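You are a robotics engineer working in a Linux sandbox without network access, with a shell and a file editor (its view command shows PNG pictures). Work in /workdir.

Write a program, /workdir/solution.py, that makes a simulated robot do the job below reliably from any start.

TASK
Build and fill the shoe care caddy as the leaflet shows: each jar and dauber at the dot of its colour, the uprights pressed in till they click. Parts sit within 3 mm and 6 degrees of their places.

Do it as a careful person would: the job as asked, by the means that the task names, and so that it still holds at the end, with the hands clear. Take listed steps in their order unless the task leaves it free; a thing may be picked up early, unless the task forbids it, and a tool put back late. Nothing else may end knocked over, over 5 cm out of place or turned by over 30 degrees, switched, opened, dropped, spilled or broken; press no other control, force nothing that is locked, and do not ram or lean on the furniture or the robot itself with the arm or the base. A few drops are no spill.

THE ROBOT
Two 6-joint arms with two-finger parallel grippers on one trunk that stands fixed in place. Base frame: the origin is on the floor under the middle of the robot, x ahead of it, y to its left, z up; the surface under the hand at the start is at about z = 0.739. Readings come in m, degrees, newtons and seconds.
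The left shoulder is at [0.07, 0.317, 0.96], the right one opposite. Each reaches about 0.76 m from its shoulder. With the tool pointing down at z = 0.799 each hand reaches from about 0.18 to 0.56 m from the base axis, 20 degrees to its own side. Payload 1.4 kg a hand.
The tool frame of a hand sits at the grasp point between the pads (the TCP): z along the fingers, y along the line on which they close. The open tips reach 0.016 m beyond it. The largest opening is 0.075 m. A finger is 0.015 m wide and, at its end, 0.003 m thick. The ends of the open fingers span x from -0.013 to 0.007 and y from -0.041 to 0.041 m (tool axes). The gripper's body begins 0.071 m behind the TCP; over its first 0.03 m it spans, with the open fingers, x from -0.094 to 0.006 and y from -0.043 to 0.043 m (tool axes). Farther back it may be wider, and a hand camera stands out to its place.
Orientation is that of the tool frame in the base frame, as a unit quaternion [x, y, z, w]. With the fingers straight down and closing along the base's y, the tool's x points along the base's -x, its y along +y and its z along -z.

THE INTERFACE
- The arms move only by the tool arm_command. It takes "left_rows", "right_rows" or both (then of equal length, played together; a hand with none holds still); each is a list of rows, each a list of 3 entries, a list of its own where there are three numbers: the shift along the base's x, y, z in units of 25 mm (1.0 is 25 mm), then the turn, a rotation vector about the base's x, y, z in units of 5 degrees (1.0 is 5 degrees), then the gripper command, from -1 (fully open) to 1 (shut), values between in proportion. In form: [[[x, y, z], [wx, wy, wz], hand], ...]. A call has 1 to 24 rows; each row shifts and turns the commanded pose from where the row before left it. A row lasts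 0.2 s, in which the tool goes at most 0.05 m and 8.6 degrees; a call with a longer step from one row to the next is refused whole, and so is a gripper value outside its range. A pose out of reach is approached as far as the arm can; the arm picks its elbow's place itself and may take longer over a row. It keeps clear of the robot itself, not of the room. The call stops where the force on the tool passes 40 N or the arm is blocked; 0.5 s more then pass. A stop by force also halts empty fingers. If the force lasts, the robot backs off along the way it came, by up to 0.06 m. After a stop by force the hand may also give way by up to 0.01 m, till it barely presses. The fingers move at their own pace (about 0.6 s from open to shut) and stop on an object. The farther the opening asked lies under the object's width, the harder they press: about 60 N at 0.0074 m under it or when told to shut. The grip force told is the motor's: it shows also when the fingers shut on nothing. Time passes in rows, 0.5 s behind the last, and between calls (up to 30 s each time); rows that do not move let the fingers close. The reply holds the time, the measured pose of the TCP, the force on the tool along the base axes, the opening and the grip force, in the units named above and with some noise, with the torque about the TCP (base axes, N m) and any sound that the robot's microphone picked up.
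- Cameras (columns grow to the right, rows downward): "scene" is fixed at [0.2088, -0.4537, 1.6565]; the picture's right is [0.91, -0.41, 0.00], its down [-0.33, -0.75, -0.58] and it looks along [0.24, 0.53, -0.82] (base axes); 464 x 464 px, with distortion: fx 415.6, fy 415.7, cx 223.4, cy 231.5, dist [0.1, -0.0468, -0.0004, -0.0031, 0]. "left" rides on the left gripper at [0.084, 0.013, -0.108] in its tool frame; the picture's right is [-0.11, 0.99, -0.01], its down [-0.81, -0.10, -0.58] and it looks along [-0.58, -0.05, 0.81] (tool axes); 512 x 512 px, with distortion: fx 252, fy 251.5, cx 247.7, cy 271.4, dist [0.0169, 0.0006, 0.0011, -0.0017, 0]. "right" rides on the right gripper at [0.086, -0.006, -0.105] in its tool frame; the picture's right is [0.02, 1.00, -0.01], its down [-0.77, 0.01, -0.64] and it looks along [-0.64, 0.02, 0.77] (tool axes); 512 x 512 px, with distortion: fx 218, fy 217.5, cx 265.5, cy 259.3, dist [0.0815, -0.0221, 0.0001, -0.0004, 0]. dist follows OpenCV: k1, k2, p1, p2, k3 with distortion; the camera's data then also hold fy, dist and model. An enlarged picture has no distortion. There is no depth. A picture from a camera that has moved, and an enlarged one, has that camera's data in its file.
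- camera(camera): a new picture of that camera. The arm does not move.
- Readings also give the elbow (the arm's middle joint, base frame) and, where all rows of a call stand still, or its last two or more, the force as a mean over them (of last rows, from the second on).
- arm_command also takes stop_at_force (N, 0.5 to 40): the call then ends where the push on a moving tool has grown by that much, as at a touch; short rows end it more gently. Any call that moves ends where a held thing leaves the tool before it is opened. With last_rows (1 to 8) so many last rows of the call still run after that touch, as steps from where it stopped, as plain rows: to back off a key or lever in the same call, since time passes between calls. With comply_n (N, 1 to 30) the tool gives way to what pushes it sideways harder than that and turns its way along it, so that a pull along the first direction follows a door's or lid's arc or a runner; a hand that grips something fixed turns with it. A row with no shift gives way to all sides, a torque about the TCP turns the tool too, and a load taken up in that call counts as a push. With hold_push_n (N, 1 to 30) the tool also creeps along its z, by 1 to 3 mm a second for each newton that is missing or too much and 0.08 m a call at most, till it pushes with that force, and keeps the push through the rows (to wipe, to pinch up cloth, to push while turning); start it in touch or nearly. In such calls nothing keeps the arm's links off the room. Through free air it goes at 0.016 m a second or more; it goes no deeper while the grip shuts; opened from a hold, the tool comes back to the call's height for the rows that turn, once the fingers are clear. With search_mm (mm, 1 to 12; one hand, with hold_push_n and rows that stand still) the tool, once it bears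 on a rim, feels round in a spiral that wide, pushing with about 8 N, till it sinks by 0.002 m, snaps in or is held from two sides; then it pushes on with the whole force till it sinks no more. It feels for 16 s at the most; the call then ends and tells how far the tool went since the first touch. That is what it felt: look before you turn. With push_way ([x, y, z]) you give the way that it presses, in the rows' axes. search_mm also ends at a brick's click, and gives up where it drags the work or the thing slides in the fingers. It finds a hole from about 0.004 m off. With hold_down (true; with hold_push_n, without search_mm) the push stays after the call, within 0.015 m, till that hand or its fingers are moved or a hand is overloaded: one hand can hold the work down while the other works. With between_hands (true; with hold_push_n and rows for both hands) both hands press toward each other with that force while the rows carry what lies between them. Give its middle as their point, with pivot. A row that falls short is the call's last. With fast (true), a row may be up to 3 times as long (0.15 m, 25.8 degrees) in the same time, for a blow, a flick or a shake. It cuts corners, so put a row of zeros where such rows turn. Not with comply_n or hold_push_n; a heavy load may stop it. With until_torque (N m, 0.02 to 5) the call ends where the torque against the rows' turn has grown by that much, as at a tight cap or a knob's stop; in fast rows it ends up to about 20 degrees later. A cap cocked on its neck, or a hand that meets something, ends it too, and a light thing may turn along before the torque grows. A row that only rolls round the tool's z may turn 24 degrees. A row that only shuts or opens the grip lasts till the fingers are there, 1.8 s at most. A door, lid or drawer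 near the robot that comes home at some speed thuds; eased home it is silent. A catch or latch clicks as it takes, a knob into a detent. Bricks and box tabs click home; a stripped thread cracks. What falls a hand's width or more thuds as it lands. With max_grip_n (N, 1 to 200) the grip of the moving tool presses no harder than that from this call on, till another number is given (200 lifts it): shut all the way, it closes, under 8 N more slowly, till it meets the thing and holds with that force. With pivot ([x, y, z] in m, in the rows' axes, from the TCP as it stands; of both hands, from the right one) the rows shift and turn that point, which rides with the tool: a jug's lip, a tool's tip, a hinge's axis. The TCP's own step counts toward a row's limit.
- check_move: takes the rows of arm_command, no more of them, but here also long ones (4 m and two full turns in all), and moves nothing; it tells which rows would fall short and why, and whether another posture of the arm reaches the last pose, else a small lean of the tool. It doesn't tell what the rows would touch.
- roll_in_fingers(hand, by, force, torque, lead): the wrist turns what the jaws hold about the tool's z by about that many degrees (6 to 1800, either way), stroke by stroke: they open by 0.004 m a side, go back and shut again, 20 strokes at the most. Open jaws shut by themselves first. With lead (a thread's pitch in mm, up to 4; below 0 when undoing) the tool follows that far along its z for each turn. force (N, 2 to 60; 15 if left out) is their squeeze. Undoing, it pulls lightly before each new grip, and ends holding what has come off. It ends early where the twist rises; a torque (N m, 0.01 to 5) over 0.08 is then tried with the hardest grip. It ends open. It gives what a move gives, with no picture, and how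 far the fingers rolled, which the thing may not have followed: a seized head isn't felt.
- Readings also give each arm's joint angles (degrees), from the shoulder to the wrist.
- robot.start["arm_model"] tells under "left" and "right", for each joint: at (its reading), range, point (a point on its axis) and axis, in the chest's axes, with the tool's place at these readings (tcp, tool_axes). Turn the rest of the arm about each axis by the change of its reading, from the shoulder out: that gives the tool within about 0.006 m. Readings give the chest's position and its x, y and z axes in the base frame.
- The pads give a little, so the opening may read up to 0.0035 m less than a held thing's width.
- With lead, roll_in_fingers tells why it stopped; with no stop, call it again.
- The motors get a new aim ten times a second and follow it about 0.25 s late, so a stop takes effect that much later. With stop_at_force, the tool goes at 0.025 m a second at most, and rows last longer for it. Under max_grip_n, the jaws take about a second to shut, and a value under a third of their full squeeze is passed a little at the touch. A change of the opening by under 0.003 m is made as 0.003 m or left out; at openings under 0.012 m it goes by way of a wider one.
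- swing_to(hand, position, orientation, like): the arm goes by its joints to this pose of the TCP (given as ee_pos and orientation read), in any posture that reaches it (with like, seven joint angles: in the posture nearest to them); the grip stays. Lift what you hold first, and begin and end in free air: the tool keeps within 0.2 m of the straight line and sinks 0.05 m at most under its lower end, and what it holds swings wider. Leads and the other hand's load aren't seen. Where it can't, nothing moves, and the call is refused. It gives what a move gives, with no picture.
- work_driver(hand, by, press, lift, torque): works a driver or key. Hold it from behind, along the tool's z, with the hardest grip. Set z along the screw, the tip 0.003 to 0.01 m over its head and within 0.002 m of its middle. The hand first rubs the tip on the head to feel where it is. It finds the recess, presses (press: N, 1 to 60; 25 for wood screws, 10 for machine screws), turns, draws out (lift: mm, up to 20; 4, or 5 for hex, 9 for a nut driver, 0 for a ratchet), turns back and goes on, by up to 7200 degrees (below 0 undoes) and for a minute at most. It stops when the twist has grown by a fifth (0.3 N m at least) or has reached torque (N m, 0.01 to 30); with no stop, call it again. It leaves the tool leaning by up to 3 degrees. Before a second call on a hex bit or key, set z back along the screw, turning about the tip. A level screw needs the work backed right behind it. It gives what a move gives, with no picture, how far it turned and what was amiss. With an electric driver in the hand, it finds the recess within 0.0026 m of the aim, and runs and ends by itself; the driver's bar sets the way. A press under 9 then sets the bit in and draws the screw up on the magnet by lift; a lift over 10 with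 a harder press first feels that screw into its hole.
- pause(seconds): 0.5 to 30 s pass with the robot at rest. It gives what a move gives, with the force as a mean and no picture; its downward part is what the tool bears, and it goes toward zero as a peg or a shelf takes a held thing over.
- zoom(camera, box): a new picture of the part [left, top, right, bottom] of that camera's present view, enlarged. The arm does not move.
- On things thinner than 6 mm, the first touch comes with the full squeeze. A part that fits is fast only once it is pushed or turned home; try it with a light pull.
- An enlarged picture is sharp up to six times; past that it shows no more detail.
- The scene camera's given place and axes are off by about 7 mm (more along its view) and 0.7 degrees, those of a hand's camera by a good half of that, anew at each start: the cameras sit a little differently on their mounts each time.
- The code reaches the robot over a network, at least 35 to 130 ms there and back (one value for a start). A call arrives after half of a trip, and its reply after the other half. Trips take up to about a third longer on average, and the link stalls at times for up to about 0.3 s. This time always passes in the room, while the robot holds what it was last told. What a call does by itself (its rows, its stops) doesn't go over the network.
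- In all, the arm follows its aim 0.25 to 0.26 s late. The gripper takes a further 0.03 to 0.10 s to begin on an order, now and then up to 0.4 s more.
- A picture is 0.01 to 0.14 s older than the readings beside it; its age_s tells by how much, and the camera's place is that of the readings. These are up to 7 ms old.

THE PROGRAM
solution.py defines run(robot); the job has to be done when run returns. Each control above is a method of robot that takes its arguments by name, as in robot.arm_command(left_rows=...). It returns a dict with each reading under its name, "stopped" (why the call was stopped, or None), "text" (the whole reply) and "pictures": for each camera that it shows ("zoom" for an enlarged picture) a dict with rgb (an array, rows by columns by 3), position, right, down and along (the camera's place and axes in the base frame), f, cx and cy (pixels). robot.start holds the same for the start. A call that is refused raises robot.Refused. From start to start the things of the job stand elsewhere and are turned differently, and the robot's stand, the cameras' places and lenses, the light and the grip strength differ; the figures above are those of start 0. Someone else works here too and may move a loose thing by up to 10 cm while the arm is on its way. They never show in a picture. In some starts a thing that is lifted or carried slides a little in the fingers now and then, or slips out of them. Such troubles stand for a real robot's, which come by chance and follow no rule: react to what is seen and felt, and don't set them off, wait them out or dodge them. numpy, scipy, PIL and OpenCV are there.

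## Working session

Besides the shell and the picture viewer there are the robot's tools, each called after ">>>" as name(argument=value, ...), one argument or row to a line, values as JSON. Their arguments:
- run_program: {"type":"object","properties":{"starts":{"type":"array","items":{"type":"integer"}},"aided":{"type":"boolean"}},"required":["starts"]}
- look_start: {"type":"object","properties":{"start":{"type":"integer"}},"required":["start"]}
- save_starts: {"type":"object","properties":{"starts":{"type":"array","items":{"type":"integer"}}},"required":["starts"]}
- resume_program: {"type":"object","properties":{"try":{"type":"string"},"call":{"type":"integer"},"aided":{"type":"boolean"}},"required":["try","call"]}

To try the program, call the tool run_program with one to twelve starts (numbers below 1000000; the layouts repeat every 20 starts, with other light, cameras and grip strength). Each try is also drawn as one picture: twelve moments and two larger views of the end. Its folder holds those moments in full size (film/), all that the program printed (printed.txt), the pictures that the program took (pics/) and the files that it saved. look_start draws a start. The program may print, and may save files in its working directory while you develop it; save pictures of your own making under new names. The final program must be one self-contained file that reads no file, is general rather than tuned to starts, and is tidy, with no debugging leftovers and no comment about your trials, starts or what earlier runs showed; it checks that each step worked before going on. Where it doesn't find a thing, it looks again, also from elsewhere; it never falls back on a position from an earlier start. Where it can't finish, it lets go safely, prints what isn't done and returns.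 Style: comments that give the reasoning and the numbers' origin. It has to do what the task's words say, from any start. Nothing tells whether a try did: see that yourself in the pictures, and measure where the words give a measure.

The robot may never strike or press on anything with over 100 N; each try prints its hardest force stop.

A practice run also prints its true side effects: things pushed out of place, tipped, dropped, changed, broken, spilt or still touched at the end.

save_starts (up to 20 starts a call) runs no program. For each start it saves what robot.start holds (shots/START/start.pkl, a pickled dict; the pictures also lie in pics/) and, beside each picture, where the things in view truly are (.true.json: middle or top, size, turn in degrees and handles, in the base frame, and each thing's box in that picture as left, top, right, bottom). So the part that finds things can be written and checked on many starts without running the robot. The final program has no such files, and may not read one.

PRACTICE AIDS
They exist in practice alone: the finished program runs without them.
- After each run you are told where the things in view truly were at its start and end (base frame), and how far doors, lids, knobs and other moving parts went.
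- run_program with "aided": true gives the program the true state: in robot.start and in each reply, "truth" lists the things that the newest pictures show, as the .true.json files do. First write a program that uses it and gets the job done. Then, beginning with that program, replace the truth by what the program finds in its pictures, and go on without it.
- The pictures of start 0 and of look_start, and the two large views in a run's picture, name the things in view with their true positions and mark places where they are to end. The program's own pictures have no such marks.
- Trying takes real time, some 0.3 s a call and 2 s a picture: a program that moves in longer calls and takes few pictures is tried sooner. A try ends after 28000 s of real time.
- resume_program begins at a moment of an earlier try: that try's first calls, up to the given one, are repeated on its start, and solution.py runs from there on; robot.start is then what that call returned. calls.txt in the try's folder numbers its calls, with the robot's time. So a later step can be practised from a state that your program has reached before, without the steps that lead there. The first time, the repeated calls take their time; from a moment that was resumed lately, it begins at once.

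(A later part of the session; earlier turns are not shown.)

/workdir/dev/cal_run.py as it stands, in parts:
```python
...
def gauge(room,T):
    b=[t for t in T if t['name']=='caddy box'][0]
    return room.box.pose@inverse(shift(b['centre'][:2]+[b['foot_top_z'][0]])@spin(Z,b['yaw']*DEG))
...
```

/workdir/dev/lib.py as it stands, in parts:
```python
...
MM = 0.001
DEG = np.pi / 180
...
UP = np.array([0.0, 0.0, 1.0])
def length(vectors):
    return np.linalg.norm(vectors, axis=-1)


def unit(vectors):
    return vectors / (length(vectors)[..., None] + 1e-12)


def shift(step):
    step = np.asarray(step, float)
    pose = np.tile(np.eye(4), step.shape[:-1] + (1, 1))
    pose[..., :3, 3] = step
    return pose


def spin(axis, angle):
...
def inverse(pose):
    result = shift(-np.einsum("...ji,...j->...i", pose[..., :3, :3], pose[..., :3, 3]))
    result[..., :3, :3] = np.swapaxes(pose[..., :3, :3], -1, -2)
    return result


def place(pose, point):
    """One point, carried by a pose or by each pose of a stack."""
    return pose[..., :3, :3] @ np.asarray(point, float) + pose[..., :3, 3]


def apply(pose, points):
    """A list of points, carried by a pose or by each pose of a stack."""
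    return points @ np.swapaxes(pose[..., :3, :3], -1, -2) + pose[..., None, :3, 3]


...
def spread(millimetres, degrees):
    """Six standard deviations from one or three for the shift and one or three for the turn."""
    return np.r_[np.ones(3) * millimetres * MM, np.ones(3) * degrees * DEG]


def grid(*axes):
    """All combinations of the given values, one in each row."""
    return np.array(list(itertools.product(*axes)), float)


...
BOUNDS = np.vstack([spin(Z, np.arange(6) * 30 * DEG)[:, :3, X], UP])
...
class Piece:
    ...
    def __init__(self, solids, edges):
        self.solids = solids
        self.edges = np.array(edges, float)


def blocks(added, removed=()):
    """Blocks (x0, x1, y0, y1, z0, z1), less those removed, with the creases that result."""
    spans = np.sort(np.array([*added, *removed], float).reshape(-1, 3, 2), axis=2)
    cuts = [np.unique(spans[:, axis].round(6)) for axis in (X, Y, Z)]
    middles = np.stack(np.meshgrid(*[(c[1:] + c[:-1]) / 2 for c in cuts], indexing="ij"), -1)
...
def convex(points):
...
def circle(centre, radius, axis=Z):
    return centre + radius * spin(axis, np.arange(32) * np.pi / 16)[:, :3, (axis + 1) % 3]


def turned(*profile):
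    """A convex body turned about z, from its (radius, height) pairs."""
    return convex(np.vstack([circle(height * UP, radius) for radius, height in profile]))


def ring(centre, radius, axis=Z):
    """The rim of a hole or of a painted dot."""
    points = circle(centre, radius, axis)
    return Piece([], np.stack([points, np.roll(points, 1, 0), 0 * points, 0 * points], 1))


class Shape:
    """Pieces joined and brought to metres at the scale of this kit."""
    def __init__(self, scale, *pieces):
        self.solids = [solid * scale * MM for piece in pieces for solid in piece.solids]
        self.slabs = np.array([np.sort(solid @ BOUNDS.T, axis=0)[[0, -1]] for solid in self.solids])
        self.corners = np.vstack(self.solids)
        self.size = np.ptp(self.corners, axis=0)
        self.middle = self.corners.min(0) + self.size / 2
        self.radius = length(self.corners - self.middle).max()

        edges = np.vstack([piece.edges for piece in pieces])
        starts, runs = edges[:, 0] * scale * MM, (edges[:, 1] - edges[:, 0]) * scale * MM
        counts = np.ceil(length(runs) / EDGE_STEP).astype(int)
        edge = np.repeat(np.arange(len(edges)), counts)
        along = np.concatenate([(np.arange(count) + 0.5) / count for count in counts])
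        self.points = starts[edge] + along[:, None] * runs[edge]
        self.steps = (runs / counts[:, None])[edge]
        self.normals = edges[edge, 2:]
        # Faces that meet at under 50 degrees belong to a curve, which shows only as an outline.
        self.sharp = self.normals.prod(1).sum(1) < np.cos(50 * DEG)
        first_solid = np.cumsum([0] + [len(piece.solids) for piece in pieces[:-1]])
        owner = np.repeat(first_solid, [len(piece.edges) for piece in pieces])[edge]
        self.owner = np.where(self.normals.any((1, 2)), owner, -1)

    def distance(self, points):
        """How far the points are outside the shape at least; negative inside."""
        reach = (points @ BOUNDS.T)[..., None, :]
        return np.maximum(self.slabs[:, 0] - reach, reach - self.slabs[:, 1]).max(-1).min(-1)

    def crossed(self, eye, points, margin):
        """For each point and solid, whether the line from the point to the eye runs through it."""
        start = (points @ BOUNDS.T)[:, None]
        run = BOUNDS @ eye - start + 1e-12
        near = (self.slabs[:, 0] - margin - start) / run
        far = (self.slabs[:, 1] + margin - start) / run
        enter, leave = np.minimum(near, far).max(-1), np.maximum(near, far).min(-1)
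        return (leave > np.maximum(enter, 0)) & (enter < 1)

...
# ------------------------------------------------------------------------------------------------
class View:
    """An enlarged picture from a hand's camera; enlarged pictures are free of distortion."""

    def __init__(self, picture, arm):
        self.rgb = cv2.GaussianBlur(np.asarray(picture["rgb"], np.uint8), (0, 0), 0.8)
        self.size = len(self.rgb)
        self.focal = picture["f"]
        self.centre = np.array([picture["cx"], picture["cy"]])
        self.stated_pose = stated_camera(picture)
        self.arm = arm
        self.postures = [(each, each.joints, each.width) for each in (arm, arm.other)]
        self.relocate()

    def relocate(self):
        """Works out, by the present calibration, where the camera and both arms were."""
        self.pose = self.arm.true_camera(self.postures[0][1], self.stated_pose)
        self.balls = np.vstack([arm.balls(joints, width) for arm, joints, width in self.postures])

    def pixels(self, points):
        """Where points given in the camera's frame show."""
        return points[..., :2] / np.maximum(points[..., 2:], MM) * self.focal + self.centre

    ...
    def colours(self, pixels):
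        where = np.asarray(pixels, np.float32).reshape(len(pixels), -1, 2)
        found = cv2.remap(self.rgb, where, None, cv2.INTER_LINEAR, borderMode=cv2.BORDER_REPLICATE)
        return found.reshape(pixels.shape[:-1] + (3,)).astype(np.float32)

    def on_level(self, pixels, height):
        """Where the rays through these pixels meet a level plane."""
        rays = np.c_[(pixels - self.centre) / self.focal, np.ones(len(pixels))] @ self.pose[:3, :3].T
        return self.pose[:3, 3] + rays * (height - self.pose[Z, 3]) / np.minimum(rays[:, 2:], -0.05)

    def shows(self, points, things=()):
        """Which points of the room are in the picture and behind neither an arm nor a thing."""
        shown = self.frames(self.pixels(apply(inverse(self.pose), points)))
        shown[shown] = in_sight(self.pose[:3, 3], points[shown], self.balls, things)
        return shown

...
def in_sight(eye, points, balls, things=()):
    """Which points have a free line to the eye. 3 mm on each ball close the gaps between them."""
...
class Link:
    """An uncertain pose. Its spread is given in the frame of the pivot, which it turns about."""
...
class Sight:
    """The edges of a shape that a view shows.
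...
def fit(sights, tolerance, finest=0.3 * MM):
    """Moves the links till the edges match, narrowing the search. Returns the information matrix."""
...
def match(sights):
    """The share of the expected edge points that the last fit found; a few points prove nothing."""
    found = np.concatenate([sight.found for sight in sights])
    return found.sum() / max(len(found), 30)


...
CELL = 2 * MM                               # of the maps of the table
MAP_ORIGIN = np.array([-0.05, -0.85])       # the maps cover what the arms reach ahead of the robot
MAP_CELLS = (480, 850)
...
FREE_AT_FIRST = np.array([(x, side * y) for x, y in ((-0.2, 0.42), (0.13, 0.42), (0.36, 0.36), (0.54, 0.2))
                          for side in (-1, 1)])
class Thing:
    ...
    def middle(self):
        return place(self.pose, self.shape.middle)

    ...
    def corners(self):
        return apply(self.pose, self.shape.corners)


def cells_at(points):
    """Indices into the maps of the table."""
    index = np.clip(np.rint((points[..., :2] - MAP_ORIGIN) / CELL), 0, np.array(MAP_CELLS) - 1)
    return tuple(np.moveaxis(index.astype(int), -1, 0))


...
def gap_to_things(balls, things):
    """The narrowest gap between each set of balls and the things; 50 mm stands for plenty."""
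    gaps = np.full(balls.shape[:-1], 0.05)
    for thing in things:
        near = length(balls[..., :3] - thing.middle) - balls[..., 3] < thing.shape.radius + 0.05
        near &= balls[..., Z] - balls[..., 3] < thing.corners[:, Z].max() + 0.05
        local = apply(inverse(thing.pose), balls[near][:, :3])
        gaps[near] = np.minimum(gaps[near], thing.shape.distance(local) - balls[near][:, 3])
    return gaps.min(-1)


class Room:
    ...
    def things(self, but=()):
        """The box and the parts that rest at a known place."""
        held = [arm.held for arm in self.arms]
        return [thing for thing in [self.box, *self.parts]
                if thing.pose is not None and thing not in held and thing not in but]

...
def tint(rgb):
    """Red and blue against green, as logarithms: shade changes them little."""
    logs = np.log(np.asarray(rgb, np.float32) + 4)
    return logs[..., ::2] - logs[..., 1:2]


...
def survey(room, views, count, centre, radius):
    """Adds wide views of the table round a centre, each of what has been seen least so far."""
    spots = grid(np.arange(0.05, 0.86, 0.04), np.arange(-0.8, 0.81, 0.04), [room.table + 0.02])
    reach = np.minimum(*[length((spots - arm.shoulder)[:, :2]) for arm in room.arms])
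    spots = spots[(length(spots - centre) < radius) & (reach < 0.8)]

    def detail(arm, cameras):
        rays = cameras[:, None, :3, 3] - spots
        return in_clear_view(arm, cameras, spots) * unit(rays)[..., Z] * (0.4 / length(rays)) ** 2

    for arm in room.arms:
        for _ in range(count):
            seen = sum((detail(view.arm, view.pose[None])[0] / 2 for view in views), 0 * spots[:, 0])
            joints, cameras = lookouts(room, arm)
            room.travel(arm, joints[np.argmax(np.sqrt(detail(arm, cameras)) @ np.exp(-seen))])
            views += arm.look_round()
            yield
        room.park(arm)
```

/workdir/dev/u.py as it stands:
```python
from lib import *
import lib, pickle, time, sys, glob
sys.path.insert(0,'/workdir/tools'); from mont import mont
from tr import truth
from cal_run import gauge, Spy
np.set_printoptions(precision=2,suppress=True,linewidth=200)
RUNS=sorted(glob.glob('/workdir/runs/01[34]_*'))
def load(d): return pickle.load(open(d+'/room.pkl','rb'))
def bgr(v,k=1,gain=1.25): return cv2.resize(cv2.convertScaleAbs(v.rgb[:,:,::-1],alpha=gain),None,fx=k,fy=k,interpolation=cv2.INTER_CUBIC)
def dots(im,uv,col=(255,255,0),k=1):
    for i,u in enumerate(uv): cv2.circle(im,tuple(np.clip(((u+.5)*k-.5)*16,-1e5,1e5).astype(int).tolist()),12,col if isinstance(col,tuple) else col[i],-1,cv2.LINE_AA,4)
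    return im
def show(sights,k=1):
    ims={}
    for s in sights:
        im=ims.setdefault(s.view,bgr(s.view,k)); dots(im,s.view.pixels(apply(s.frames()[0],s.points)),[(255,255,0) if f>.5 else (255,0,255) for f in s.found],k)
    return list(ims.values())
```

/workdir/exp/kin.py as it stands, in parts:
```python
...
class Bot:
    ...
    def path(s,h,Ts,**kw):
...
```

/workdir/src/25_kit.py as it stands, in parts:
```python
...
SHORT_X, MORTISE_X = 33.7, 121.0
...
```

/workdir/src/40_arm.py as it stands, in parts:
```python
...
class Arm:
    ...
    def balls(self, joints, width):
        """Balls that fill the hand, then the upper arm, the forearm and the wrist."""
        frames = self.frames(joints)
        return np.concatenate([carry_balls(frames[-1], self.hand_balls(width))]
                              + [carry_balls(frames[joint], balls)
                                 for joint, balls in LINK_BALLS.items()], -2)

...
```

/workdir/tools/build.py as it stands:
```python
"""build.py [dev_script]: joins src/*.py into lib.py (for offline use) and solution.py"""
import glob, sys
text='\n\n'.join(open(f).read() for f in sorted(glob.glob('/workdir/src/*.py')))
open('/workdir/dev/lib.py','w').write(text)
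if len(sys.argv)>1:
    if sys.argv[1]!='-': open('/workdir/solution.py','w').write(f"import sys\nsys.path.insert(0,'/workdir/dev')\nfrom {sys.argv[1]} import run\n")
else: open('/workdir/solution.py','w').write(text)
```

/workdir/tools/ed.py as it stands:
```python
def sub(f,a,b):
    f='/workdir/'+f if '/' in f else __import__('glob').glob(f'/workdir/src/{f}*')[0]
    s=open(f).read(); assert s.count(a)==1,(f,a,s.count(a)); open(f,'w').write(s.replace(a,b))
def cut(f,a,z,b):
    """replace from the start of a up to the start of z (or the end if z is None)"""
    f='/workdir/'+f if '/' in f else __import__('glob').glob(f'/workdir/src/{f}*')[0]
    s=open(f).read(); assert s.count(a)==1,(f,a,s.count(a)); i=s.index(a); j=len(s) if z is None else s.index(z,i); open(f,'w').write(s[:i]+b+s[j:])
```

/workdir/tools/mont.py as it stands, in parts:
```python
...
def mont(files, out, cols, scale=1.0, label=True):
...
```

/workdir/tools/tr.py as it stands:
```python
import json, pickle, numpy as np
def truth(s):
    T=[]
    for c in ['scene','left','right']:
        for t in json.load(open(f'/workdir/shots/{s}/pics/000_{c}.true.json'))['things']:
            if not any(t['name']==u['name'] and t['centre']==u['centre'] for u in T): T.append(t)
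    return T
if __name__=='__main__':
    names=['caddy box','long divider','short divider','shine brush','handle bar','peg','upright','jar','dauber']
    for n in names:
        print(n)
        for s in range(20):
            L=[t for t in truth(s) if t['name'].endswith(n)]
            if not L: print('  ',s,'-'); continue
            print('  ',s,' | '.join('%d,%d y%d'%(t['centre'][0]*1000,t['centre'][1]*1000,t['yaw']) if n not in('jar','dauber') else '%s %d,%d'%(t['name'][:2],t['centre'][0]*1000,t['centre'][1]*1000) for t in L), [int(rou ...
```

View /workdir/tmp/a.png

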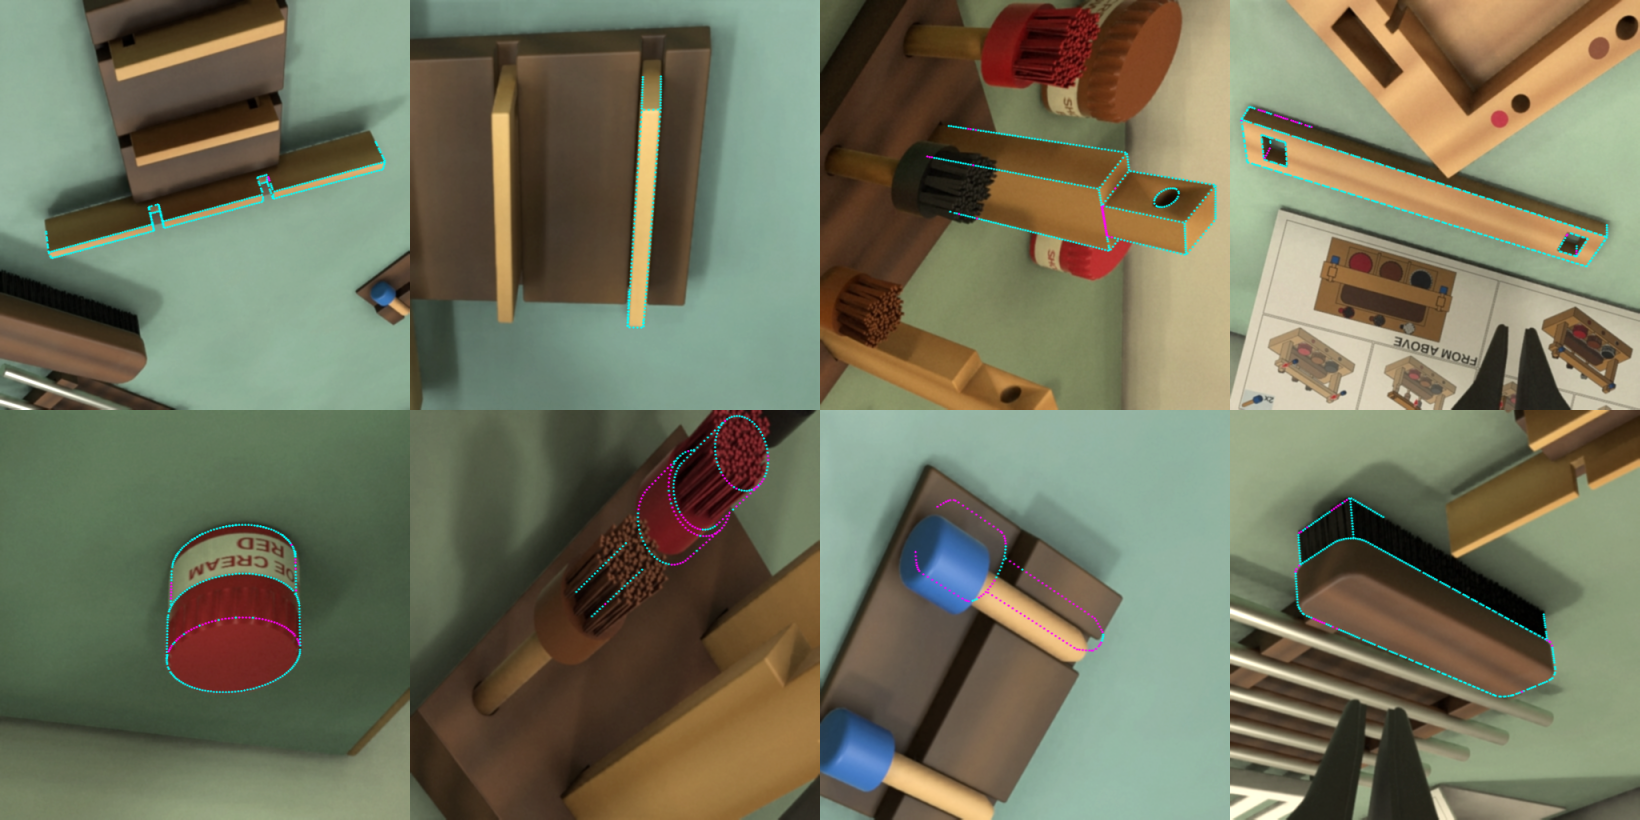

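```bash
cd /workdir/dev && sed -i "s/^'jar':.*/'jar':(dict(r=24,r0=23,R=25,R2=22.5,c=3,z=26,H=45,l0=3),lambda g:[turned((g.r0,0),(g.r,g.l0)),turned((g.r,g.l0),(g.r,g.z)),turned((g.R,g.z),(g.R,g.H-g.c),(g.R2,g.H))],0,1),/" dims.py && python dims.py jar && cat > t4.py <<'EOF'
from u import *
ims=[];sc=[]
for d in RUNS:
    room,views,T=load(d); G=gauge(room,T); print(d[-7:],end=' ')
    for a in room.arms:
        V=[v for v in views if v.arm is a]
        def col(P): 
            c=np.vstack([v.colours(v.pixels(apply(inverse(v.pose),P)))[v.shows(P)] for v in V]); return np.median(c,0) if len(c) else np.full(3,np.nan)
        g=np.median([np.median(v.colours(v.pixels(apply(inverse(a.mount),grid([0],[-.008,.008],[-.01,-.015,-.02])))),0) for v in V],0)
        B=lambda P:apply(room.box.pose,np.array(P)*MM*room.scale)
        tab=col(B(circle((0,0,0),180))); t0=tint(tab)
        o=dict(g=g,wood=col(B(grid((-120,120),(-60,40,60),[36]))),red=col(B([(67.4,-41,7.7)])),brn=col(B([(0,-41,7.7)])),blk=col(B([(-67.4,-41,7.7)])))
        for n,k in (('red cream jar','rj'),('brown cream jar','bj'),('black cream jar','kj'),('handle bar','bar')) if a.side>0 else (('shine brush','brush'),('short divider','div')):
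            t=[t for t in T if t['name']==n][0]; o[k]=col(apply(G,np.array([t['centre'][:2]+[t['foot_top_z'][1]]])))
        print('\n  tab',t0,int(tab[1]),' '.join('%s %d,%d,%d'%(k,*((tint(c)-t0)*100),100*c.max()/tab[1]) for k,c in o.items() if c[0]==c[0]),end='')
    print(); ims+=[bgr(v,.5,1) for v in views[40:48:3]]
mont(ims,'../tmp/a.png',6,1)
EOF
python t4.py
```

```text
jar 6 q [0.81 0.83 0.88] mad 0.21 z 23.0 {'r': 23.71, 'r0': 22.78, 'R': 24.94, 'R2': 23.47, 'c': 2.78, 'z': 25.48, 'H': 46.02, 'l0': 2.62}
start12 
  tab [-0.   -0.23] 149 g 11,9,25 wood 31,-27,129 red 99,13,108 brn 50,-15,85 blk 13,17,40 rj 130,25,97 bj 60,-33,78 kj 8,16,30 bar 31,-17,117
  tab [-0.07 -0.19] 148 g 9,9,28 wood 33,-27,122 red 103,13,100 brn 53,-17,77 blk 12,16,34 brush 28,6,75 div 31,-15,98
_start6 
  tab [-0.1 -0.2] 122 g 9,3,23 wood 38,-17,118 red 102,31,100 brn 54,-4,78 blk 14,13,38 rj 124,37,95 bj 59,-19,70 kj 10,14,27 bar 37,-19,118
  tab [-0.1  -0.19] 121 g 10,6,28 wood 39,-19,124 red 110,33,102 brn 57,-9,78 blk 14,12,34 brush 32,-2,90 div 30,-18,151
_start1 
  tab [-0.16 -0.16] 105 g 9,3,27 wood 45,-28,140 red 125,28,123 brn 64,-15,92 blk 17,13,36 rj 140,40,107 bj 51,-25,75 kj 16,10,30 bar 44,-24,138
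  tab [-0.18 -0.18] 114 g 12,7,27 wood 46,-32,141 red 123,19,121 brn 64,-25,92 blk 18,4,39 brush 40,-2,85 div 38,-22,136
start13 
  tab [-0.07 -0.2 ] 136 g 11,10,24 wood 36,-25,129 red 104,20,107 brn 55,-12,82 blk 16,17,38 rj 127,35,109 bj 61,-15,69 kj 12,14,29 bar 37,-35,132
  tab [-0.07 -0.19] 135 g 6,3,24 wood 36,-26,131 red 109,22,104 brn 57,-17,80 blk 14,16,37 brush 33,0,80 div 32,-11,131
start17 
  tab [-0.15 -0.2 ] 121 g 10,6,30 wood 32,-30,123 red 92,0,100 brn 48,-22,76 blk 10,11,37 rj 115,20,88 bj 11,10,26 kj 13,9,28 bar 35,-16,138
  tab [-0.08 -0.23] 112 g 11,7,32 wood 33,-34,131 red 100,-4,106 brn 51,-29,80 blk 15,12,33 brush 35,-3,85 div 29,-20,148
start18 
  tab [-0.01 -0.44] 110 g 11,13,30 wood 35,-19,149 red 110,26,116 brn 52,-8,97 blk 8,21,45 rj 133,43,120 bj 61,-25,80 kj 11,22,33 bar 34,-20,159
  tab [ 0.03 -0.32] 112 g 9,11,42 wood 36,-29,155 red 123,24,128 brn 58,-22,104 blk 9,16,44 brush 35,-2,104 div 26,-15,157
start19 
  tab [-0.2  -0.18] 91 g 17,3,31 wood 41,-29,147 red 112,13,120 brn 57,-18,93 blk 14,11,42 rj 129,6,112 bj 50,-30,110 kj 37,-18,71 bar 39,-38,143
  tab [-0.19 -0.14] 112 g 18,8,37 wood 41,-30,142 red 118,15,123 brn 60,-25,95 blk 18,9,41 brush 36,-1,95 div 34,-27,148
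_start2 
  tab [-0.11 -0.22] 103 g 12,4,22 wood 37,-23,115 red 115,31,100 brn 57,-9,68 blk 10,12,28 rj 153,13,97 bj 72,-50,66 kj 8,7,21 bar 36,-23,136
  tab [-0.11 -0.19] 136 g 9,4,21 wood 38,-23,113 red 107,30,95 brn 56,-8,69 blk 12,12,29 brush 39,-13,59 div 30,-22,112
_start3 
  tab [-0.3  -0.19] 129 g 17,4,26 wood 41,-25,106 red 99,9,84 brn 54,-17,64 blk 18,9,32 rj 132,13,82 bj 62,-33,57 kj 14,7,24 bar 40,-28,110
  tab [-0.26 -0.2 ] 113 g 14,2,24 wood 40,-28,112 red 110,10,88 brn 59,-27,65 blk 19,12,28 brush 43,-13,70 div 34,-23,112
_start9 
  tab [-0.2  -0.31] 123 g 9,7,28 wood 35,-13,130 red 107,34,106 brn 55,-3,84 blk 13,20,43 rj 114,19,92 bj 61,-24,71 kj 11,14,28 bar 37,-15,134
  tab [-0.18 -0.32] 103 g 11,9,30 wood 38,-17,136 red 113,35,109 brn 56,-8,87 blk 12,16,43 brush 33,1,83 div 33,-11,137
```

View /workdir/tmp/a.png

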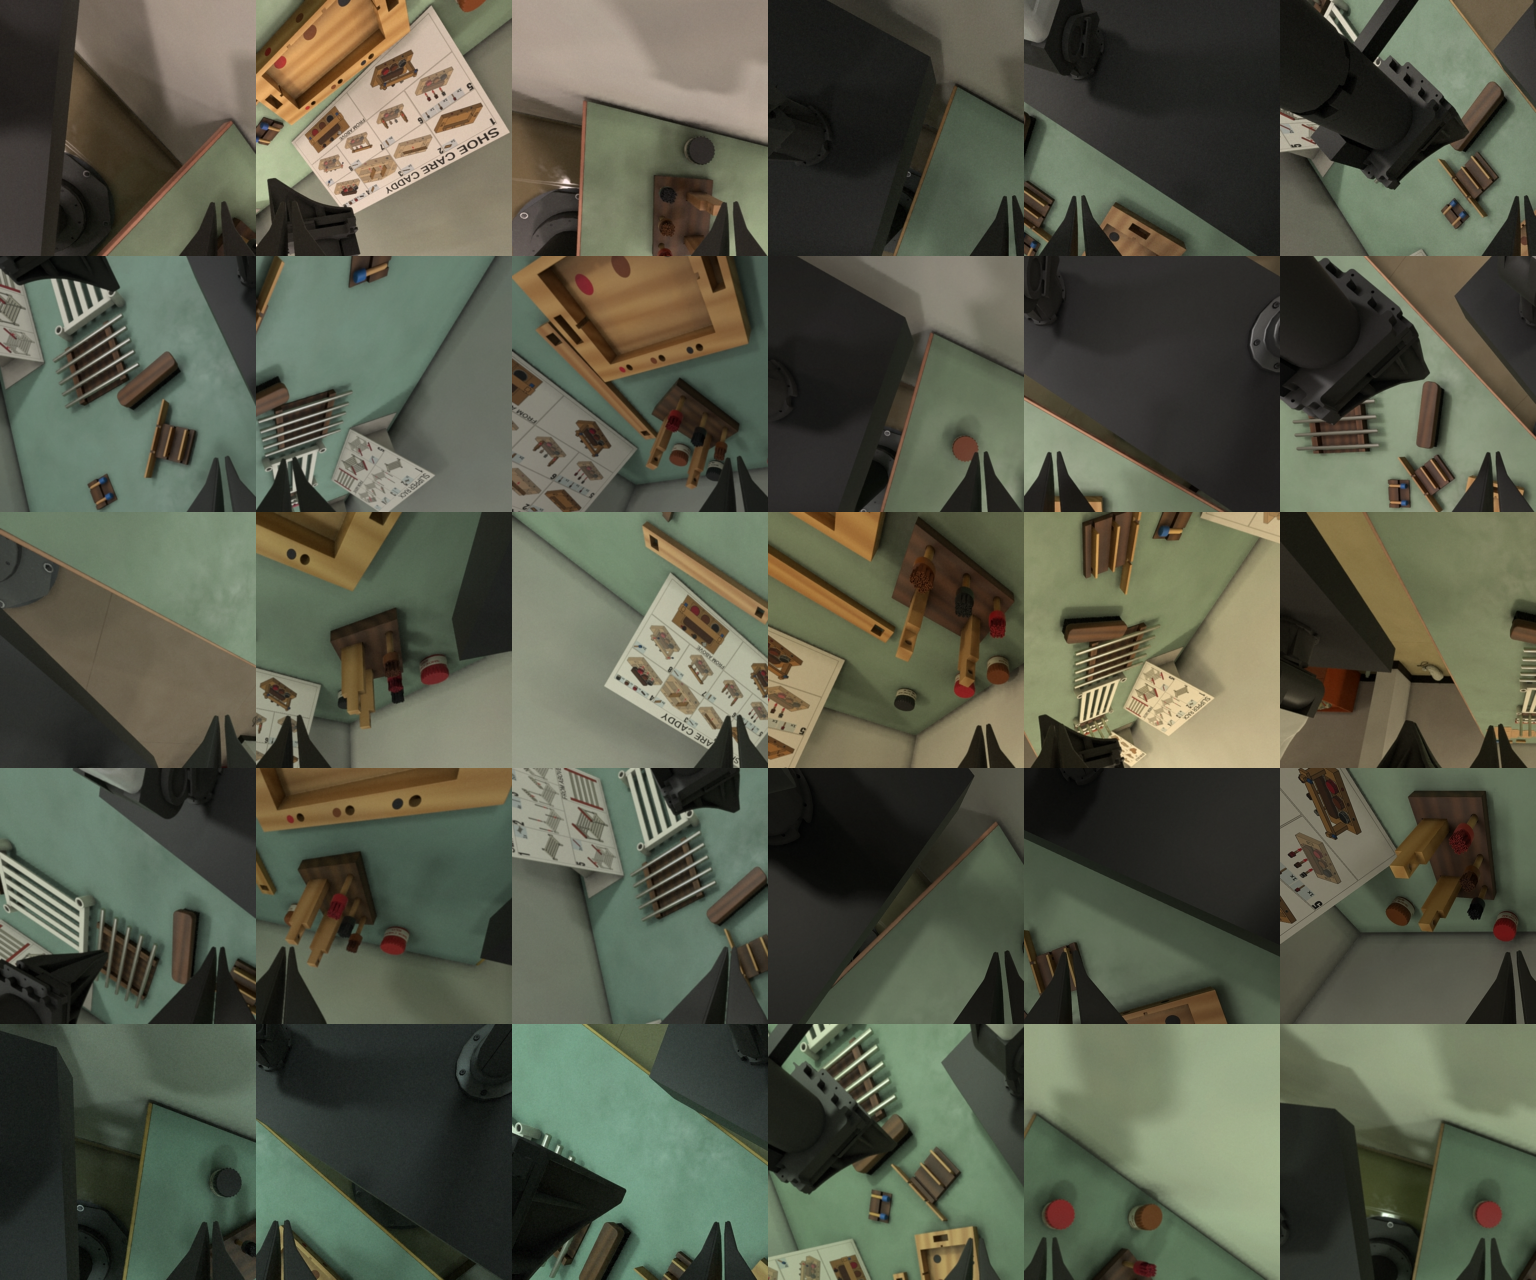

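```bash
cd /workdir/dev && cat > t5.py <<'EOF'
from u import *
F=[]
for d in RUNS[2:]:
    room,views,T=load(d); G=gauge(room,T)
    for a in room.arms:
        V=[v for v in views if v.arm is a]; P=apply(room.box.pose,circle((0,0,0),.19))
        C=[v.colours(v.pixels(apply(inverse(v.pose),P)))[v.shows(P)] for v in V]; t0=np.median(tint(np.vstack(C)),0)
        tt=np.array([np.median(tint(c),0)-t0 for c in C if len(c)>10]); print(np.percentile(abs(tt),80,axis=0),end='')
        for t,v in room.close:
            if v.arm is not a: continue
            im=v.rgb[::8,::8].reshape(-1,3); f=tint(im)-t0; l=np.log(im.max(1)+4.); tab=length(f)<.08
            if tab.sum()<200: continue
            F.append(np.c_[f,(l-np.percentile(l[tab],60))*.25][~tab])
F=np.vstack(F).astype(np.float32); _,lab,C=cv2.kmeans(F,30,None,(3,50,1e-4),2,cv2.KMEANS_PP_CENTERS)
print(); print('; '.join('%.2f %.2f %.1f n%d'%(c[0],c[1],c[2]*4,(lab==i).sum()//1000) for i,c in sorted(enumerate(C),key=lambda x:x[1][0])))
EOF
python t5.py
```

```text
[0.01 0.01][0.02 0.01][0.01 0.01][0.02 0.01][0.01 0.01][0.01 0.01][0.01 0.01][0.01 0.01][0.01 0.01][0.01 0.  ][0.01 0.01][0.01 0.01][0.01 0.01][0.01 0.01][0.01 0.01][0.04 0.02]
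-0.44 0.55 -0.5 n6; -0.22 0.51 -0.3 n6; 0.07 -0.08 -1.2 n16; 0.13 -0.00 -0.2 n37; 0.14 0.05 0.2 n54; 0.14 0.09 -0.9 n31; 0.15 0.01 -2.4 n10; 0.15 0.05 -1.4 n23; 0.24 -0.12 -0.9 n19; 0.31 0.03 -0.5 n111; 0.31 -0.22 -1.3 n30; 0.36 -0.23 0.2 n51; 0.37 -0.04 -0.4 n105; 0.39 -0.06 -0.8 n67; 0.40 -0.43 -0.8 n41; 0.41 -0.33 -0.4 n50; 0.42 -0.34 0.2 n75; 0.43 -0.13 -0.5 n83; 0.44 -0.22 -0.8 n38; 0.45 -0.47 -0.3 n36; 0.51 -0.24 -1.7 n12; 0.54 -0.58 -1.1 n22; 0.63 -0.24 -0.3 n17; 0.67 -0.46 -0.4 n11; 0.73 -0.29 -1.1 n7; 0.96 0.03 -0.4 n5; 1.20 0.19 -0.1 n11; 1.39 0.32 -0.1 n9; 1.41 0.08 -0.3 n7; 1.68 0.29 -0.6 n4
```

```bash
cd /workdir && python - <<'EOF'
import sys; sys.path.insert(0,'tools')
from ed import *
sub('20','''        self.edges = np.array(edges, float)
''','''        self.edges = np.array(edges, float)
        self.paint = "wood"

    def painted(self, paint):
        self.paint = paint
        return self
''')
sub('20','''        self.slabs = np.array([np.sort''','''        self.paints = [piece.paint for piece in pieces for _ in piece.solids]
        self.slabs = np.array([np.sort''')
cut('20','    def distance(self','    def crossed','''    def distances(self, points):
        """How far each point is outside each solid at least; negative inside."""
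        reach = (points @ BOUNDS.T)[..., None, :]
        return np.maximum(self.slabs[:, 0] - reach, reach - self.slabs[:, 1]).max(-1)

''')
sub('50','''        local = apply(inverse(thing.pose), balls[near][:, :3])
        gaps[near] = np.minimum(gaps[near], thing.shape.distance(local) - balls[near][:, 3])''','''        gaps[near] = np.minimum(gaps[near], thing.distance(balls[near][:, :3]) - balls[near][:, 3])''')
sub('50','''        return apply(self.pose, self.shape.corners)
''','''        return apply(self.pose, self.shape.corners)

    def distance(self, points):
        return self.shape.distances(apply(inverse(self.pose), points)).min(-1)
''')
sub('55','''    spots = spots[(length(spots - centre) < radius) & (reach < 0.8)]
''','''    spots = spots[(length(spots - centre) < radius) & (reach < 0.8)
                  & (room.stand.distance(spots) > 0.04)]
''')
EOF
cat >> src/25_kit.py <<'EOF'


DIVIDER_THICKNESS, DIVIDER_HEIGHT = 4.7, 28.0
SHORT_SLOT_Y = 29.2                 # the slot of a short divider, from its middle
SHOULDER, PEG_HOLE, UPRIGHT_HEIGHT = 114.0, 135.8, 149.2
BAR_WIDTH, BAR_THICKNESS = 35.8, 16.0
PEG_SHAFT = 41.1
RACK_FLOOR = 4.7                    # parts in a rack stand this far above the table
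CREAMS = ("red", "brown", "black")
ON_FACE, ON_SIDE, UPSIDE_DOWN = spin(Y, 90 * DEG), spin(X, 90 * DEG), spin(X, 180 * DEG)


def plank(along_x, along_y, low, high, x=0.0, y=0.0):
    return (x - along_x / 2, x + along_x / 2, y - along_y / 2, y + along_y / 2, low, high)


def brush_back():
    """A plank with rounded corners and a rounded upper edge."""
    outlines = []
    for inset, height in ((0, 23.7), (0, 41.2), (0.9, 43.4), (3.1, 44.3)):
        corner = apply(spin(Z, np.pi / 32), circle(height * UP, 11.7 - inset))
        outlines.append(corner + np.sign(corner) * (80.4, 11.1, 0))
    return convex(np.vstack(outlines))


class Kind:
    """What parts of one kind share."""

    def __init__(self, name, scale, pieces, turns, delivered, lying, rack=0.0):
        self.name = name
        self.shape = Shape(scale, *pieces)
        self.turns = spin(Z, np.arange(turns) * 2 * np.pi / turns)      # that leave it as it was
        self.rack = rack * scale * MM                                   # the height of its rack
        # How it may rest, from the table up: first as it is laid out, then as it may fall.
        self.rests = [shift((scale - 1) * delivered[:3, 3]) @ delivered]
        self.rests += [shift(-apply(turn, self.shape.corners)[:, Z].min() * UP) @ turn for turn in lying]
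        # Small balls along its edges stand for it while it is carried.
        index = np.unique(np.rint(self.shape.points / (10 * MM)), axis=0, return_index=True)[1]
        self.balls = np.c_[self.shape.points[index], np.full(len(index), 2 * MM)]


def kinds_of_parts(scale):
    level, racked = np.eye(4), shift(RACK_FLOOR * MM * UP)
    long_divider = blocks([plank(204.9, DIVIDER_THICKNESS, 0, DIVIDER_HEIGHT)],
                          [plank(6.2, DIVIDER_THICKNESS, 13.5, DIVIDER_HEIGHT, x=side * SHORT_X)
                           for side in (-1, 1)])
    short_divider = blocks([plank(DIVIDER_THICKNESS, 75.6, 0, DIVIDER_HEIGHT)],
                           [plank(DIVIDER_THICKNESS, 6.2, 0, 14.5, y=SHORT_SLOT_Y)])
    brush = [blocks([plank(171, 38, 0, 23.7)]).painted("black"), brush_back().painted("dark wood")]
    jar = [turned((22.8, 0), (23.7, 2.6)).painted("cream"),
           turned((23.7, 2.6), (23.7, 25.5)).painted(None),
           turned((25, 25.5), (25, 42.8), (23.4, 45.5)).painted("cream")]
    dauber = [turned((4.2, 0), (5, 1.2), (5, 60)),
              turned((6, 60), (12.5, 65.6), (12.5, 79.8)).painted("cream"),
              turned((10.6, 79.8), (10.3, 97)).painted("cream")]
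    upright = [blocks([plank(15.7, 39.7, 0, SHOULDER), plank(15.7, 19.7, SHOULDER, UPRIGHT_HEIGHT)]),
               *[ring((0, side * 9.85, PEG_HOLE), 4.3, Y) for side in (-1, 1)]]
    bar = blocks([plank(285.6, BAR_WIDTH, 0, BAR_THICKNESS)],
                 [plank(17.3, 21.2, 0, BAR_THICKNESS, x=side * MORTISE_X) for side in (-1, 1)])
    peg = [turned((2.6, 0), (4, 4.1), (4, PEG_SHAFT)),
           turned((8, PEG_SHAFT), (8, 55.3), (6.6, 56.7)).painted("blue")]
    # A stick with a head lies on both, a few degrees off level.
    on_head = spin(X, 87 * DEG)
    kinds = [Kind("long divider", scale, [long_divider], 2, racked, [level, ON_SIDE], rack=15),
             Kind("short divider", scale, [short_divider], 1, racked, [level, ON_FACE], rack=15),
             Kind("brush", scale, brush, 2, level, [ON_SIDE, UPSIDE_DOWN]),
             Kind("jar", scale, jar, 24, level, [ON_SIDE, UPSIDE_DOWN]),
             Kind("dauber", scale, dauber, 24, racked, [on_head], rack=26),
             Kind("upright", scale, upright, 2, racked, [level, ON_FACE, ON_SIDE], rack=26),
             Kind("bar", scale, [bar], 2, level, [ON_SIDE]),
             Kind("peg", scale, peg, 24, shift(11.8 * MM * UP) @ ON_SIDE, [on_head, UPSIDE_DOWN], rack=6)]
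    return {kind.name: kind for kind in kinds}
EOF
cat > src/60_find.py <<'EOF'
# ------------------------------------------------------------------------------------------------
# Finding the parts: colour tells where one may be, and its edges prove it and place it.
# ------------------------------------------------------------------------------------------------
# Typical looks, lit and shaded, taken from pictures: tint (red, blue) and log brightness, each less
# the table's in the same picture, which takes out the light's and the camera's cast.
LOOKS = {"table": [(0, 0, 0), (0, 0, -0.5)],
         "pale": [(0.14, 0.07, 0.2), (0.13, 0.05, -0.3)],
         "black": [(0.12, 0.08, -1.25), (0.13, 0, -2.2)],
         "wood": [(0.33, -0.2, 0.25), (0.42, -0.35, 0), (0.42, -0.42, -0.4), (0.42, -0.48, -0.9)],
         "dark wood": [(0.33, 0, -0.35), (0.42, -0.12, -0.6), (0.35, -0.15, -1.1)],
         "brown": [(0.61, -0.24, -0.3), (0.68, -0.42, -0.45), (0.7, -0.3, -1.1)],
         "red": [(1, 0.1, -0.2), (1.35, 0.25, -0.1), (1.5, 0.25, -0.8)],
         "blue": [(-0.3, 0.5, -0.4)]}
PAINTS = list(LOOKS)
UNSEEN = len(PAINTS)
CELL_PLACES = MAP_ORIGIN + CELL * np.moveaxis(np.indices(MAP_CELLS), 0, -1)


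def learn_table_colour(room, views):
    """Each camera's colour for the table, from a circle round the box, most of which is bare."""
    points = circle(room.box.pose[:3, 3], room.box.shape.radius + 0.02)
    for arm in room.arms:
        colours = np.vstack([view.colours_at(points)[view.shows(points)]
                             for view in views if view.arm is arm])
        arm.table_tint = np.median(tint(colours), 0)
        arm.table_light = np.median(colours.max(1))


def paint_labels(room, view):
    """The nearest of the looks for every second pixel; the robot itself is blanked out."""
    rgb = view.rgb[::2, ::2]
    tints, light = tint(rgb) - view.arm.table_tint, rgb.max(-1) + np.float32(4)
    bare = length(tints) < 0.08
    usual = np.percentile(light[bare], 60) if bare.mean() > 0.05 else view.arm.table_light
    # Shade changes the brightness about five times as much as the tint.
    features = np.dstack([tints, 0.2 * np.log(light / usual)])
    labels = np.argmin([np.min([length(features - np.float32(look) * np.float32((1, 1, 0.2)))
                                for look in looks], 0) for looks in LOOKS.values()], 0).astype(np.uint8)
    coarse = np.arange(3, view.size, 8)
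    blocked = ~in_sight(view.pose[:3, 3], view.on_level(grid(coarse, coarse), room.table + 0.02),
                        view.balls, [room.stand])
    blocked = ndimage.binary_dilation(blocked.reshape(len(coarse), -1).T, iterations=2)
    labels[cv2.resize(blocked.astype(np.uint8), labels.shape) > 0] = UNSEEN
    return labels


class Overview:
    """Views laid over each other on level planes. They agree where a surface lies in the plane."""

    def __init__(self, room, views):
        self.room, self.views = room, list(views)
        for view in views:
            if view.labels is None:
                view.labels = paint_labels(room, view)
        self.planes = {}

    def share(self, paint, height):
        """For each map cell, the share of the views that see this paint there at this height."""
        key = round(height / MM)
        if key not in self.planes:
            plane = np.array([(0, CELL, 0, 0), (CELL, 0, 0, 0), (*MAP_ORIGIN, height, 1)]).T
            layers = []
            for view in self.views:
                local = (inverse(view.pose) @ plane)[:3]
                lens = np.array([(view.focal, 0, view.centre[0]), (0, view.focal, view.centre[1]),
                                 (0, 0, 2)])
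                layer = cv2.warpPerspective(view.labels, lens @ local, MAP_CELLS[::-1],
                                            flags=cv2.INTER_NEAREST | cv2.WARP_INVERSE_MAP,
                                            borderValue=UNSEEN)
                rows, columns = np.ogrid[:MAP_CELLS[0], :MAP_CELLS[1]]
                layer[local[Z, 0] * columns < -local[Z, 1] * rows - local[Z, 2]] = UNSEEN    # behind it
                layers.append(layer)
            self.planes = {key: np.array(layers)}
        layers = self.planes[key]
        return ((layers == PAINTS.index(paint)).sum(0, np.float32)
                / ((layers != UNSEEN).sum(0, np.float32) + 0.5))

    def guesses(self, part, rest, count):
        """The likeliest poses for a part resting this way, with a score of up to 1 for each."""
        shape = part.shape
        rest = shift(place(rest, shape.middle) * (-1, -1, 0) + self.room.table * UP) @ rest
        reach = np.arange(-int(shape.radius / CELL) - 6, int(shape.radius / CELL) + 7) * CELL
        plan = grid(reach, reach)

        def inside(height, paint=None):
            points = apply(inverse(rest), np.c_[plan, np.full(len(plan), height)])
            chosen = [paint in (None, each) for each in shape.paints]
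            return (shape.distances(points)[:, chosen] < 0).any(1)

        # Cut each piece a little under its top: its paint should fill the cut and end at its rim.
        heights = [apply(rest, solid)[:, Z] for solid in shape.solids]
        cuts = []
        for paint, height in {(paint, round(max(z.max() - 4 * MM, z.mean()), 3))
                              for paint, z in zip(shape.paints, heights) if paint}:
            cut = inside(height, paint)
            if (cut & ~inside(height + 8 * MM)).sum() > 0.25 * cut.sum():
                away = ndimage.distance_transform_edt(~cut.reshape(len(reach), -1)).ravel() * CELL
                share = self.share(part.colour if paint == "cream" else paint, height)
                for thing in self.room.things(but=[part]):
                    near = length(CELL_PLACES - thing.middle[:2]) < thing.shape.radius
                    points = np.c_[CELL_PLACES[near], np.full(near.sum(), height)]
                    share[near] *= thing.distance(points) > 3 * MM
                cuts.append((share, plan[cut], plan[(away > 5 * MM) & (away < 11 * MM)]))

        # Only places that put the largest cut's middle on the right paint are scored.
        share, cut, _ = max(cuts, key=lambda each: len(each[1]))
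        stride = 1 if len(cut) < 400 else 2
        places = CELL_PLACES[::stride, ::stride][ndimage.maximum_filter(share, 3)[::stride, ::stride] > 0.4]
        alike = len(part.kind.turns) if abs(rest[Z, Z]) > 0.99 else 1
        yaws = np.arange(0, 2 * np.pi / alike, min(4 * MM / shape.radius, 10 * DEG))
        found = []
        for turn in spin(Z, yaws[:1] if alike > 2 else yaws):
            middles = places - turn[:2, :2] @ cut.mean(0)
            scores = np.mean([sign * 2 * plane[cells_at(middles[:, None] + probes[::len(probes) // 40 + 1]
                                                        @ turn[:2, :2].T)].mean(1)
                              for plane, *both in cuts for sign, probes in zip((1, -1), both)], 0)
            for _ in range(count if len(scores) else 0):
                best = np.argmax(scores)
                found.append((scores[best], shift((*middles[best], 0)) @ turn @ rest))
                scores[length(middles - middles[best]) < 0.02] = 0
        guesses = []
        for score, pose in sorted(found, key=lambda guess: -guess[0]):
            if score > 0.15 and all(length(place(pose - other, shape.middle)) > 0.02 for _, other in guesses):
                guesses.append((score, pose))
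        return guesses[:count]


def best_views(views, points, hiding, count):
    """The views that show the points largest, from sides as different as may be."""
    rays = np.array([view.pose[:3, 3] for view in views]) - points.mean(0)
    worth = np.array([view.shows(points, hiding).mean() ** 2 * view.focal for view in views]) / length(rays)
    chosen = []
    while len(chosen) < count and worth.max() > 0:
        best = np.argmax(worth)
        chosen.append(views[best])
        worth *= np.minimum(length(unit(rays) - unit(rays[best])) / 0.4 + 0.05, 1)
        worth[best] = 0
    return chosen


def fit_resting(room, part, views, pose, sigma, tries):
    """Fits a resting part from the pose and from others round it. Returns the match and the pose."""
    hiding = room.things(but=[part]) + [room.stand]
    views = best_views(views, apply(pose, part.kind.balls[:, :3]), hiding, 5)
    if not views:
        return 0, pose

    def attempt(start, stray, tolerance):
        link = Link(start, sigma, shift(place(start, part.shape.middle)))
        link.change = stray
        sights = [Sight(view, part.shape, Link(view.pose, CAMERA_SPREAD), [link], hiding,
                        room.table + part.kind.rack * part.racked + MM) for view in views]
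        fit(sights, tolerance, 0.5 * MM)
        return match(sights), link.pose

    strays = room.random.normal(size=(tries, 6)) * sigma * (np.arange(tries) > 0)[:, None]
    best = max((attempt(pose, stray, 3 * MM) for stray in strays), key=lambda result: result[0])
    return attempt(best[1], np.zeros(6), MM)


def map_table(room, overview):
    """Walls stand at the table's edges, so the arms keep above the table and the robot's stand."""
    share = overview.share("table", room.table)
    room.bare = ndimage.binary_opening(share > 0.2, iterations=2)
    # A wall may look green in spots; only wide patches that most views agree on count as table.
    patches, _ = ndimage.label(ndimage.binary_opening(share > 0.6, iterations=5))
    sure = (patches > 0) & (np.bincount(patches.ravel())[patches] * CELL ** 2 > 0.01)
    under_things = [circle(thing.middle, 0.03)[:, :2] for thing in room.things()]
    room.walls = ConvexHull(np.vstack([CELL_PLACES[sure], FREE_AT_FIRST, *under_things])).equations
EOF
python - <<'EOF'
import sys; sys.path.insert(0,'/workdir/tools')
from ed import *
sub('30','''class View:''','''CAMERA_SPREAD = spread(0.8, 0.15)       # of a hand camera's pose once the arm is calibrated


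class View:''')
sub('30','''        self.relocate()

''','''        self.labels = None
        self.relocate()

''')
sub('30','''    def on_level(''','''    def colours_at(self, points):
        return self.colours(self.pixels(apply(inverse(self.pose), points)))

    def on_level(''')
sub('50','''def cells_at(''','''class Part(Thing):
    def __init__(self, kind, colour=None):
        super().__init__(f"{colour} {kind.name}" if colour else kind.name, kind.shape)
        self.kind, self.colour = kind, colour
        self.racked = True          # still as it was laid out
        self.goal = None            # its place in the box's frame
        self.done = False
        self.in_hand = None         # its pose in the tool's frame while it is held


def cells_at(''')
EOF
python tools/build.py -; cd dev; cat >> u.py <<'EOF'
def mapimg(x): return cv2.cvtColor((np.clip(x,0,1)*255).astype(np.uint8),cv2.COLOR_GRAY2BGR)
EOF
cat > t6.py <<'EOF'
from u import *
ims=[]
for d in RUNS:
    room,views,T=load(d); G=gauge(room,T); t0=time.time()
    for v in views: v.labels=None
    learn_table_colour(room,views); ov=Overview(room,views); K=kinds_of_parts(room.scale); print('\n',d[-7:],end=' ')
    for n,c,k in [('upright',None,2),('bar',None,1),('brush',None,1)]+[(n,c,1) for n in('jar','dauber') for c in CREAMS]+[('long divider',None,1),('short divider',None,2),('peg',None,2)]:
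        part=Part(K[n],c); tr=apply(G,np.array([t['centre'] for t in T if t['name'].endswith(n) and (c or '') in t['name']])); print('|',(c or '')[:2]+n[:3],end=' ')
        for sc,P in ov.guesses(part,K[n].rests[0],k+1):
            q,P=fit_resting(room,part,views,P,spread((3,3,1.5*('div' in n)+.3),(.5,.5,np.degrees(3*MM/(part.shape.size[:2].max()/2)))),3); e=length(tr-place(P,part.shape.middle)).min()/MM
            print('%d,%d%s'%(sc*100,q*100,'' if e<8 else 'X%d'%e),end=' ')
            if e<8: part.pose=P; room.parts.append(part); part=Part(K[n],c)
    print('%.0fs'%(time.time()-t0),end='')
    map_table(room,ov); im=mapimg(ov.share('table',room.table)); im[(CELL_PLACES@room.walls[:,:2].T+room.walls[:,2]).max(-1)>0,2]=150; ims.append(im[::-1,::-1].copy())
mont(ims,'../tmp/a.png',3,.55)
EOF
time python t6.py
```

```text
 start12 | upr 51,88 51,24 26,19X21 | bar 85,97 80,12X28 | bru 48,89 40,27X17 | rejar 66,75 49,30X20 | brjar 75,72 44,24X19 | bljar 50,75 38,21X765 | redau 70,68 | brdau 53,61 18,23X373 | bldau 62,64 52,20X657 | lon 68,90 58,97X247 | sho 73,91 71,91 58,46X241 | peg 74,65 72,69 37,22X310 24s
 _start6 | upr 52,83 38,83 28,39X14 | bar 76,96 71,19X34 | bru 67,94 50,34X20 | rejar 52,84 37,37X18 | brjar 65,87 41,32X22 | bljar 51,18X419 47,82 | redau 63,73 22,39X14 | brdau 52,74 20,42X23 | bldau 67,69 45,10X412 | lon 65,87 58,45X19 | sho 75,91 71,92 56,68X12 | peg 68,80 65,75 38,37X43 25s
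 _start1 | upr 53,82 52,82 37,46X15 | bar 63,87 59,42X25 | bru 63,77 51,9X12 | rejar 64,78 46,52X9 | brjar 43,80 35,23X300 | bljar 47,14X1122 47,24X1396 | redau 66,74 26,30X21 | brdau 60,82 24,33X16 | bldau 63,70 49,11X598 | lon 65,81 61,67X636 | sho 82,94 65,94 61,49X769 | peg 72,69 70,84 35,27X162 23s
 start13 | upr 60,74 58,73 28,35X22 | bar 58,95 52,57X29 | bru 86,91 70,39X20 | rejar 71,63 38,24X20 | brjar 81,74 36,15X27 | bljar 77,81 50,15X365 | redau 64,61 19,35X22 | brdau 53,73 18,18X208 | bldau 67,63 43,5X506 | lon 58,91 50,50X291 | sho 79,92 69,94 59,64X68 | peg 66,81 66,87 37,43X298 21s
 start17 | upr 51,77 41,21X1027 39,81 | bar 66,96 58,3X29 | bru 56,84 46,41X19 | rejar 64,73 45,75 | brjar 40,21X1214 34,23X1235 | bljar 46,19X1301 44,19X1280 | redau 57,60 30,31X64 | brdau 45,40X13 33,65 | bldau 52,64 46,9X303 | lon 67,49X314 61,37X291 | sho 68,93 66,87 58,40X361 | peg 68,78 65,77 36,53X397 27s
 start18 | upr 60,87 51,87 35,15X492 | bar 70,97 62,12X30 | bru 61,86 49,21X16 | rejar 69,84 41,36X10 | brjar 44,85 30,34X201 | bljar 72,81 40,36X16 | redau 69,68 22,25X20 | brdau 65,77 27,24X19 | bldau 66,67 42,19X218 | lon 69,92 67,59X308 | sho 76,87 71,92 69,53X64 | peg 71,84 67,94 45,46X18 37s
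 start19 | upr 52,88 46,51 36,44X14 | bar 51,96 46,24X39 | bru 59,92 43,30X30 | rejar 63,80 52,43X16 | brjar 40,71 31,26X27 | bljar 35,31X1329 33,15X340 | redau 60,68 30,28X16 | brdau 49,75 30,41X21 | bldau 58,65 48,17X211 | lon 76,84X715 75,81X672 | sho 82,93 77,96 73,86X776 | peg 73,84 72,83 43,33X22 29s
 _start2 | upr 52,64 43,57 34,42X12 | bar 68,82 58,56X31 | bru 58,67 45,51X11 | rejar 63,89 40,35X19 | brjar 59,71 32,54 | bljar 67,76 44,43X12 | redau 62,66 21,19X158 | brdau 50,63 22,32X18 | bldau 53,61 46,15X404 | lon 60,66 49,57X25 | sho 72,78X79 67,64X46 66,88 | peg 67,54 66,86 35,30X84 24s
 _start3 | upr 55,88 45,89 30,24X13 | bar 64,97 57,44X28 | bru 65,82 61,40X14 | rejar 74,86 42,66X12 | brjar 60,82 28,29X17 | bljar 78,82 46,33X332 | redau 51,64 | brdau 70,75 | bldau 65,72 46,10X734 | lon 65,80 61,38X296 | sho 72,93 67,93 57,45X65 | peg 72,87 67,77 38,68X138 22s
 _start9 | upr 55,85 50,85 35,43X871 | bar 73,97 65,7X30 | bru 57,89 40,16X21 | rejar 76,81 37,20X26 | brjar 77,84 31,82 | bljar 66,80 37,22X652 | redau 61,70 27,21X191 | brdau 62,65 17,17X115 | bldau 70,69 48,17X419 | lon 72,93 66,69X33 | sho 76,91 73,90 60,44X17 | peg 70,86 69,80 33,39X390 23s
real	4m17.168s
user	4m42.334s
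sys	0m3.161s
```

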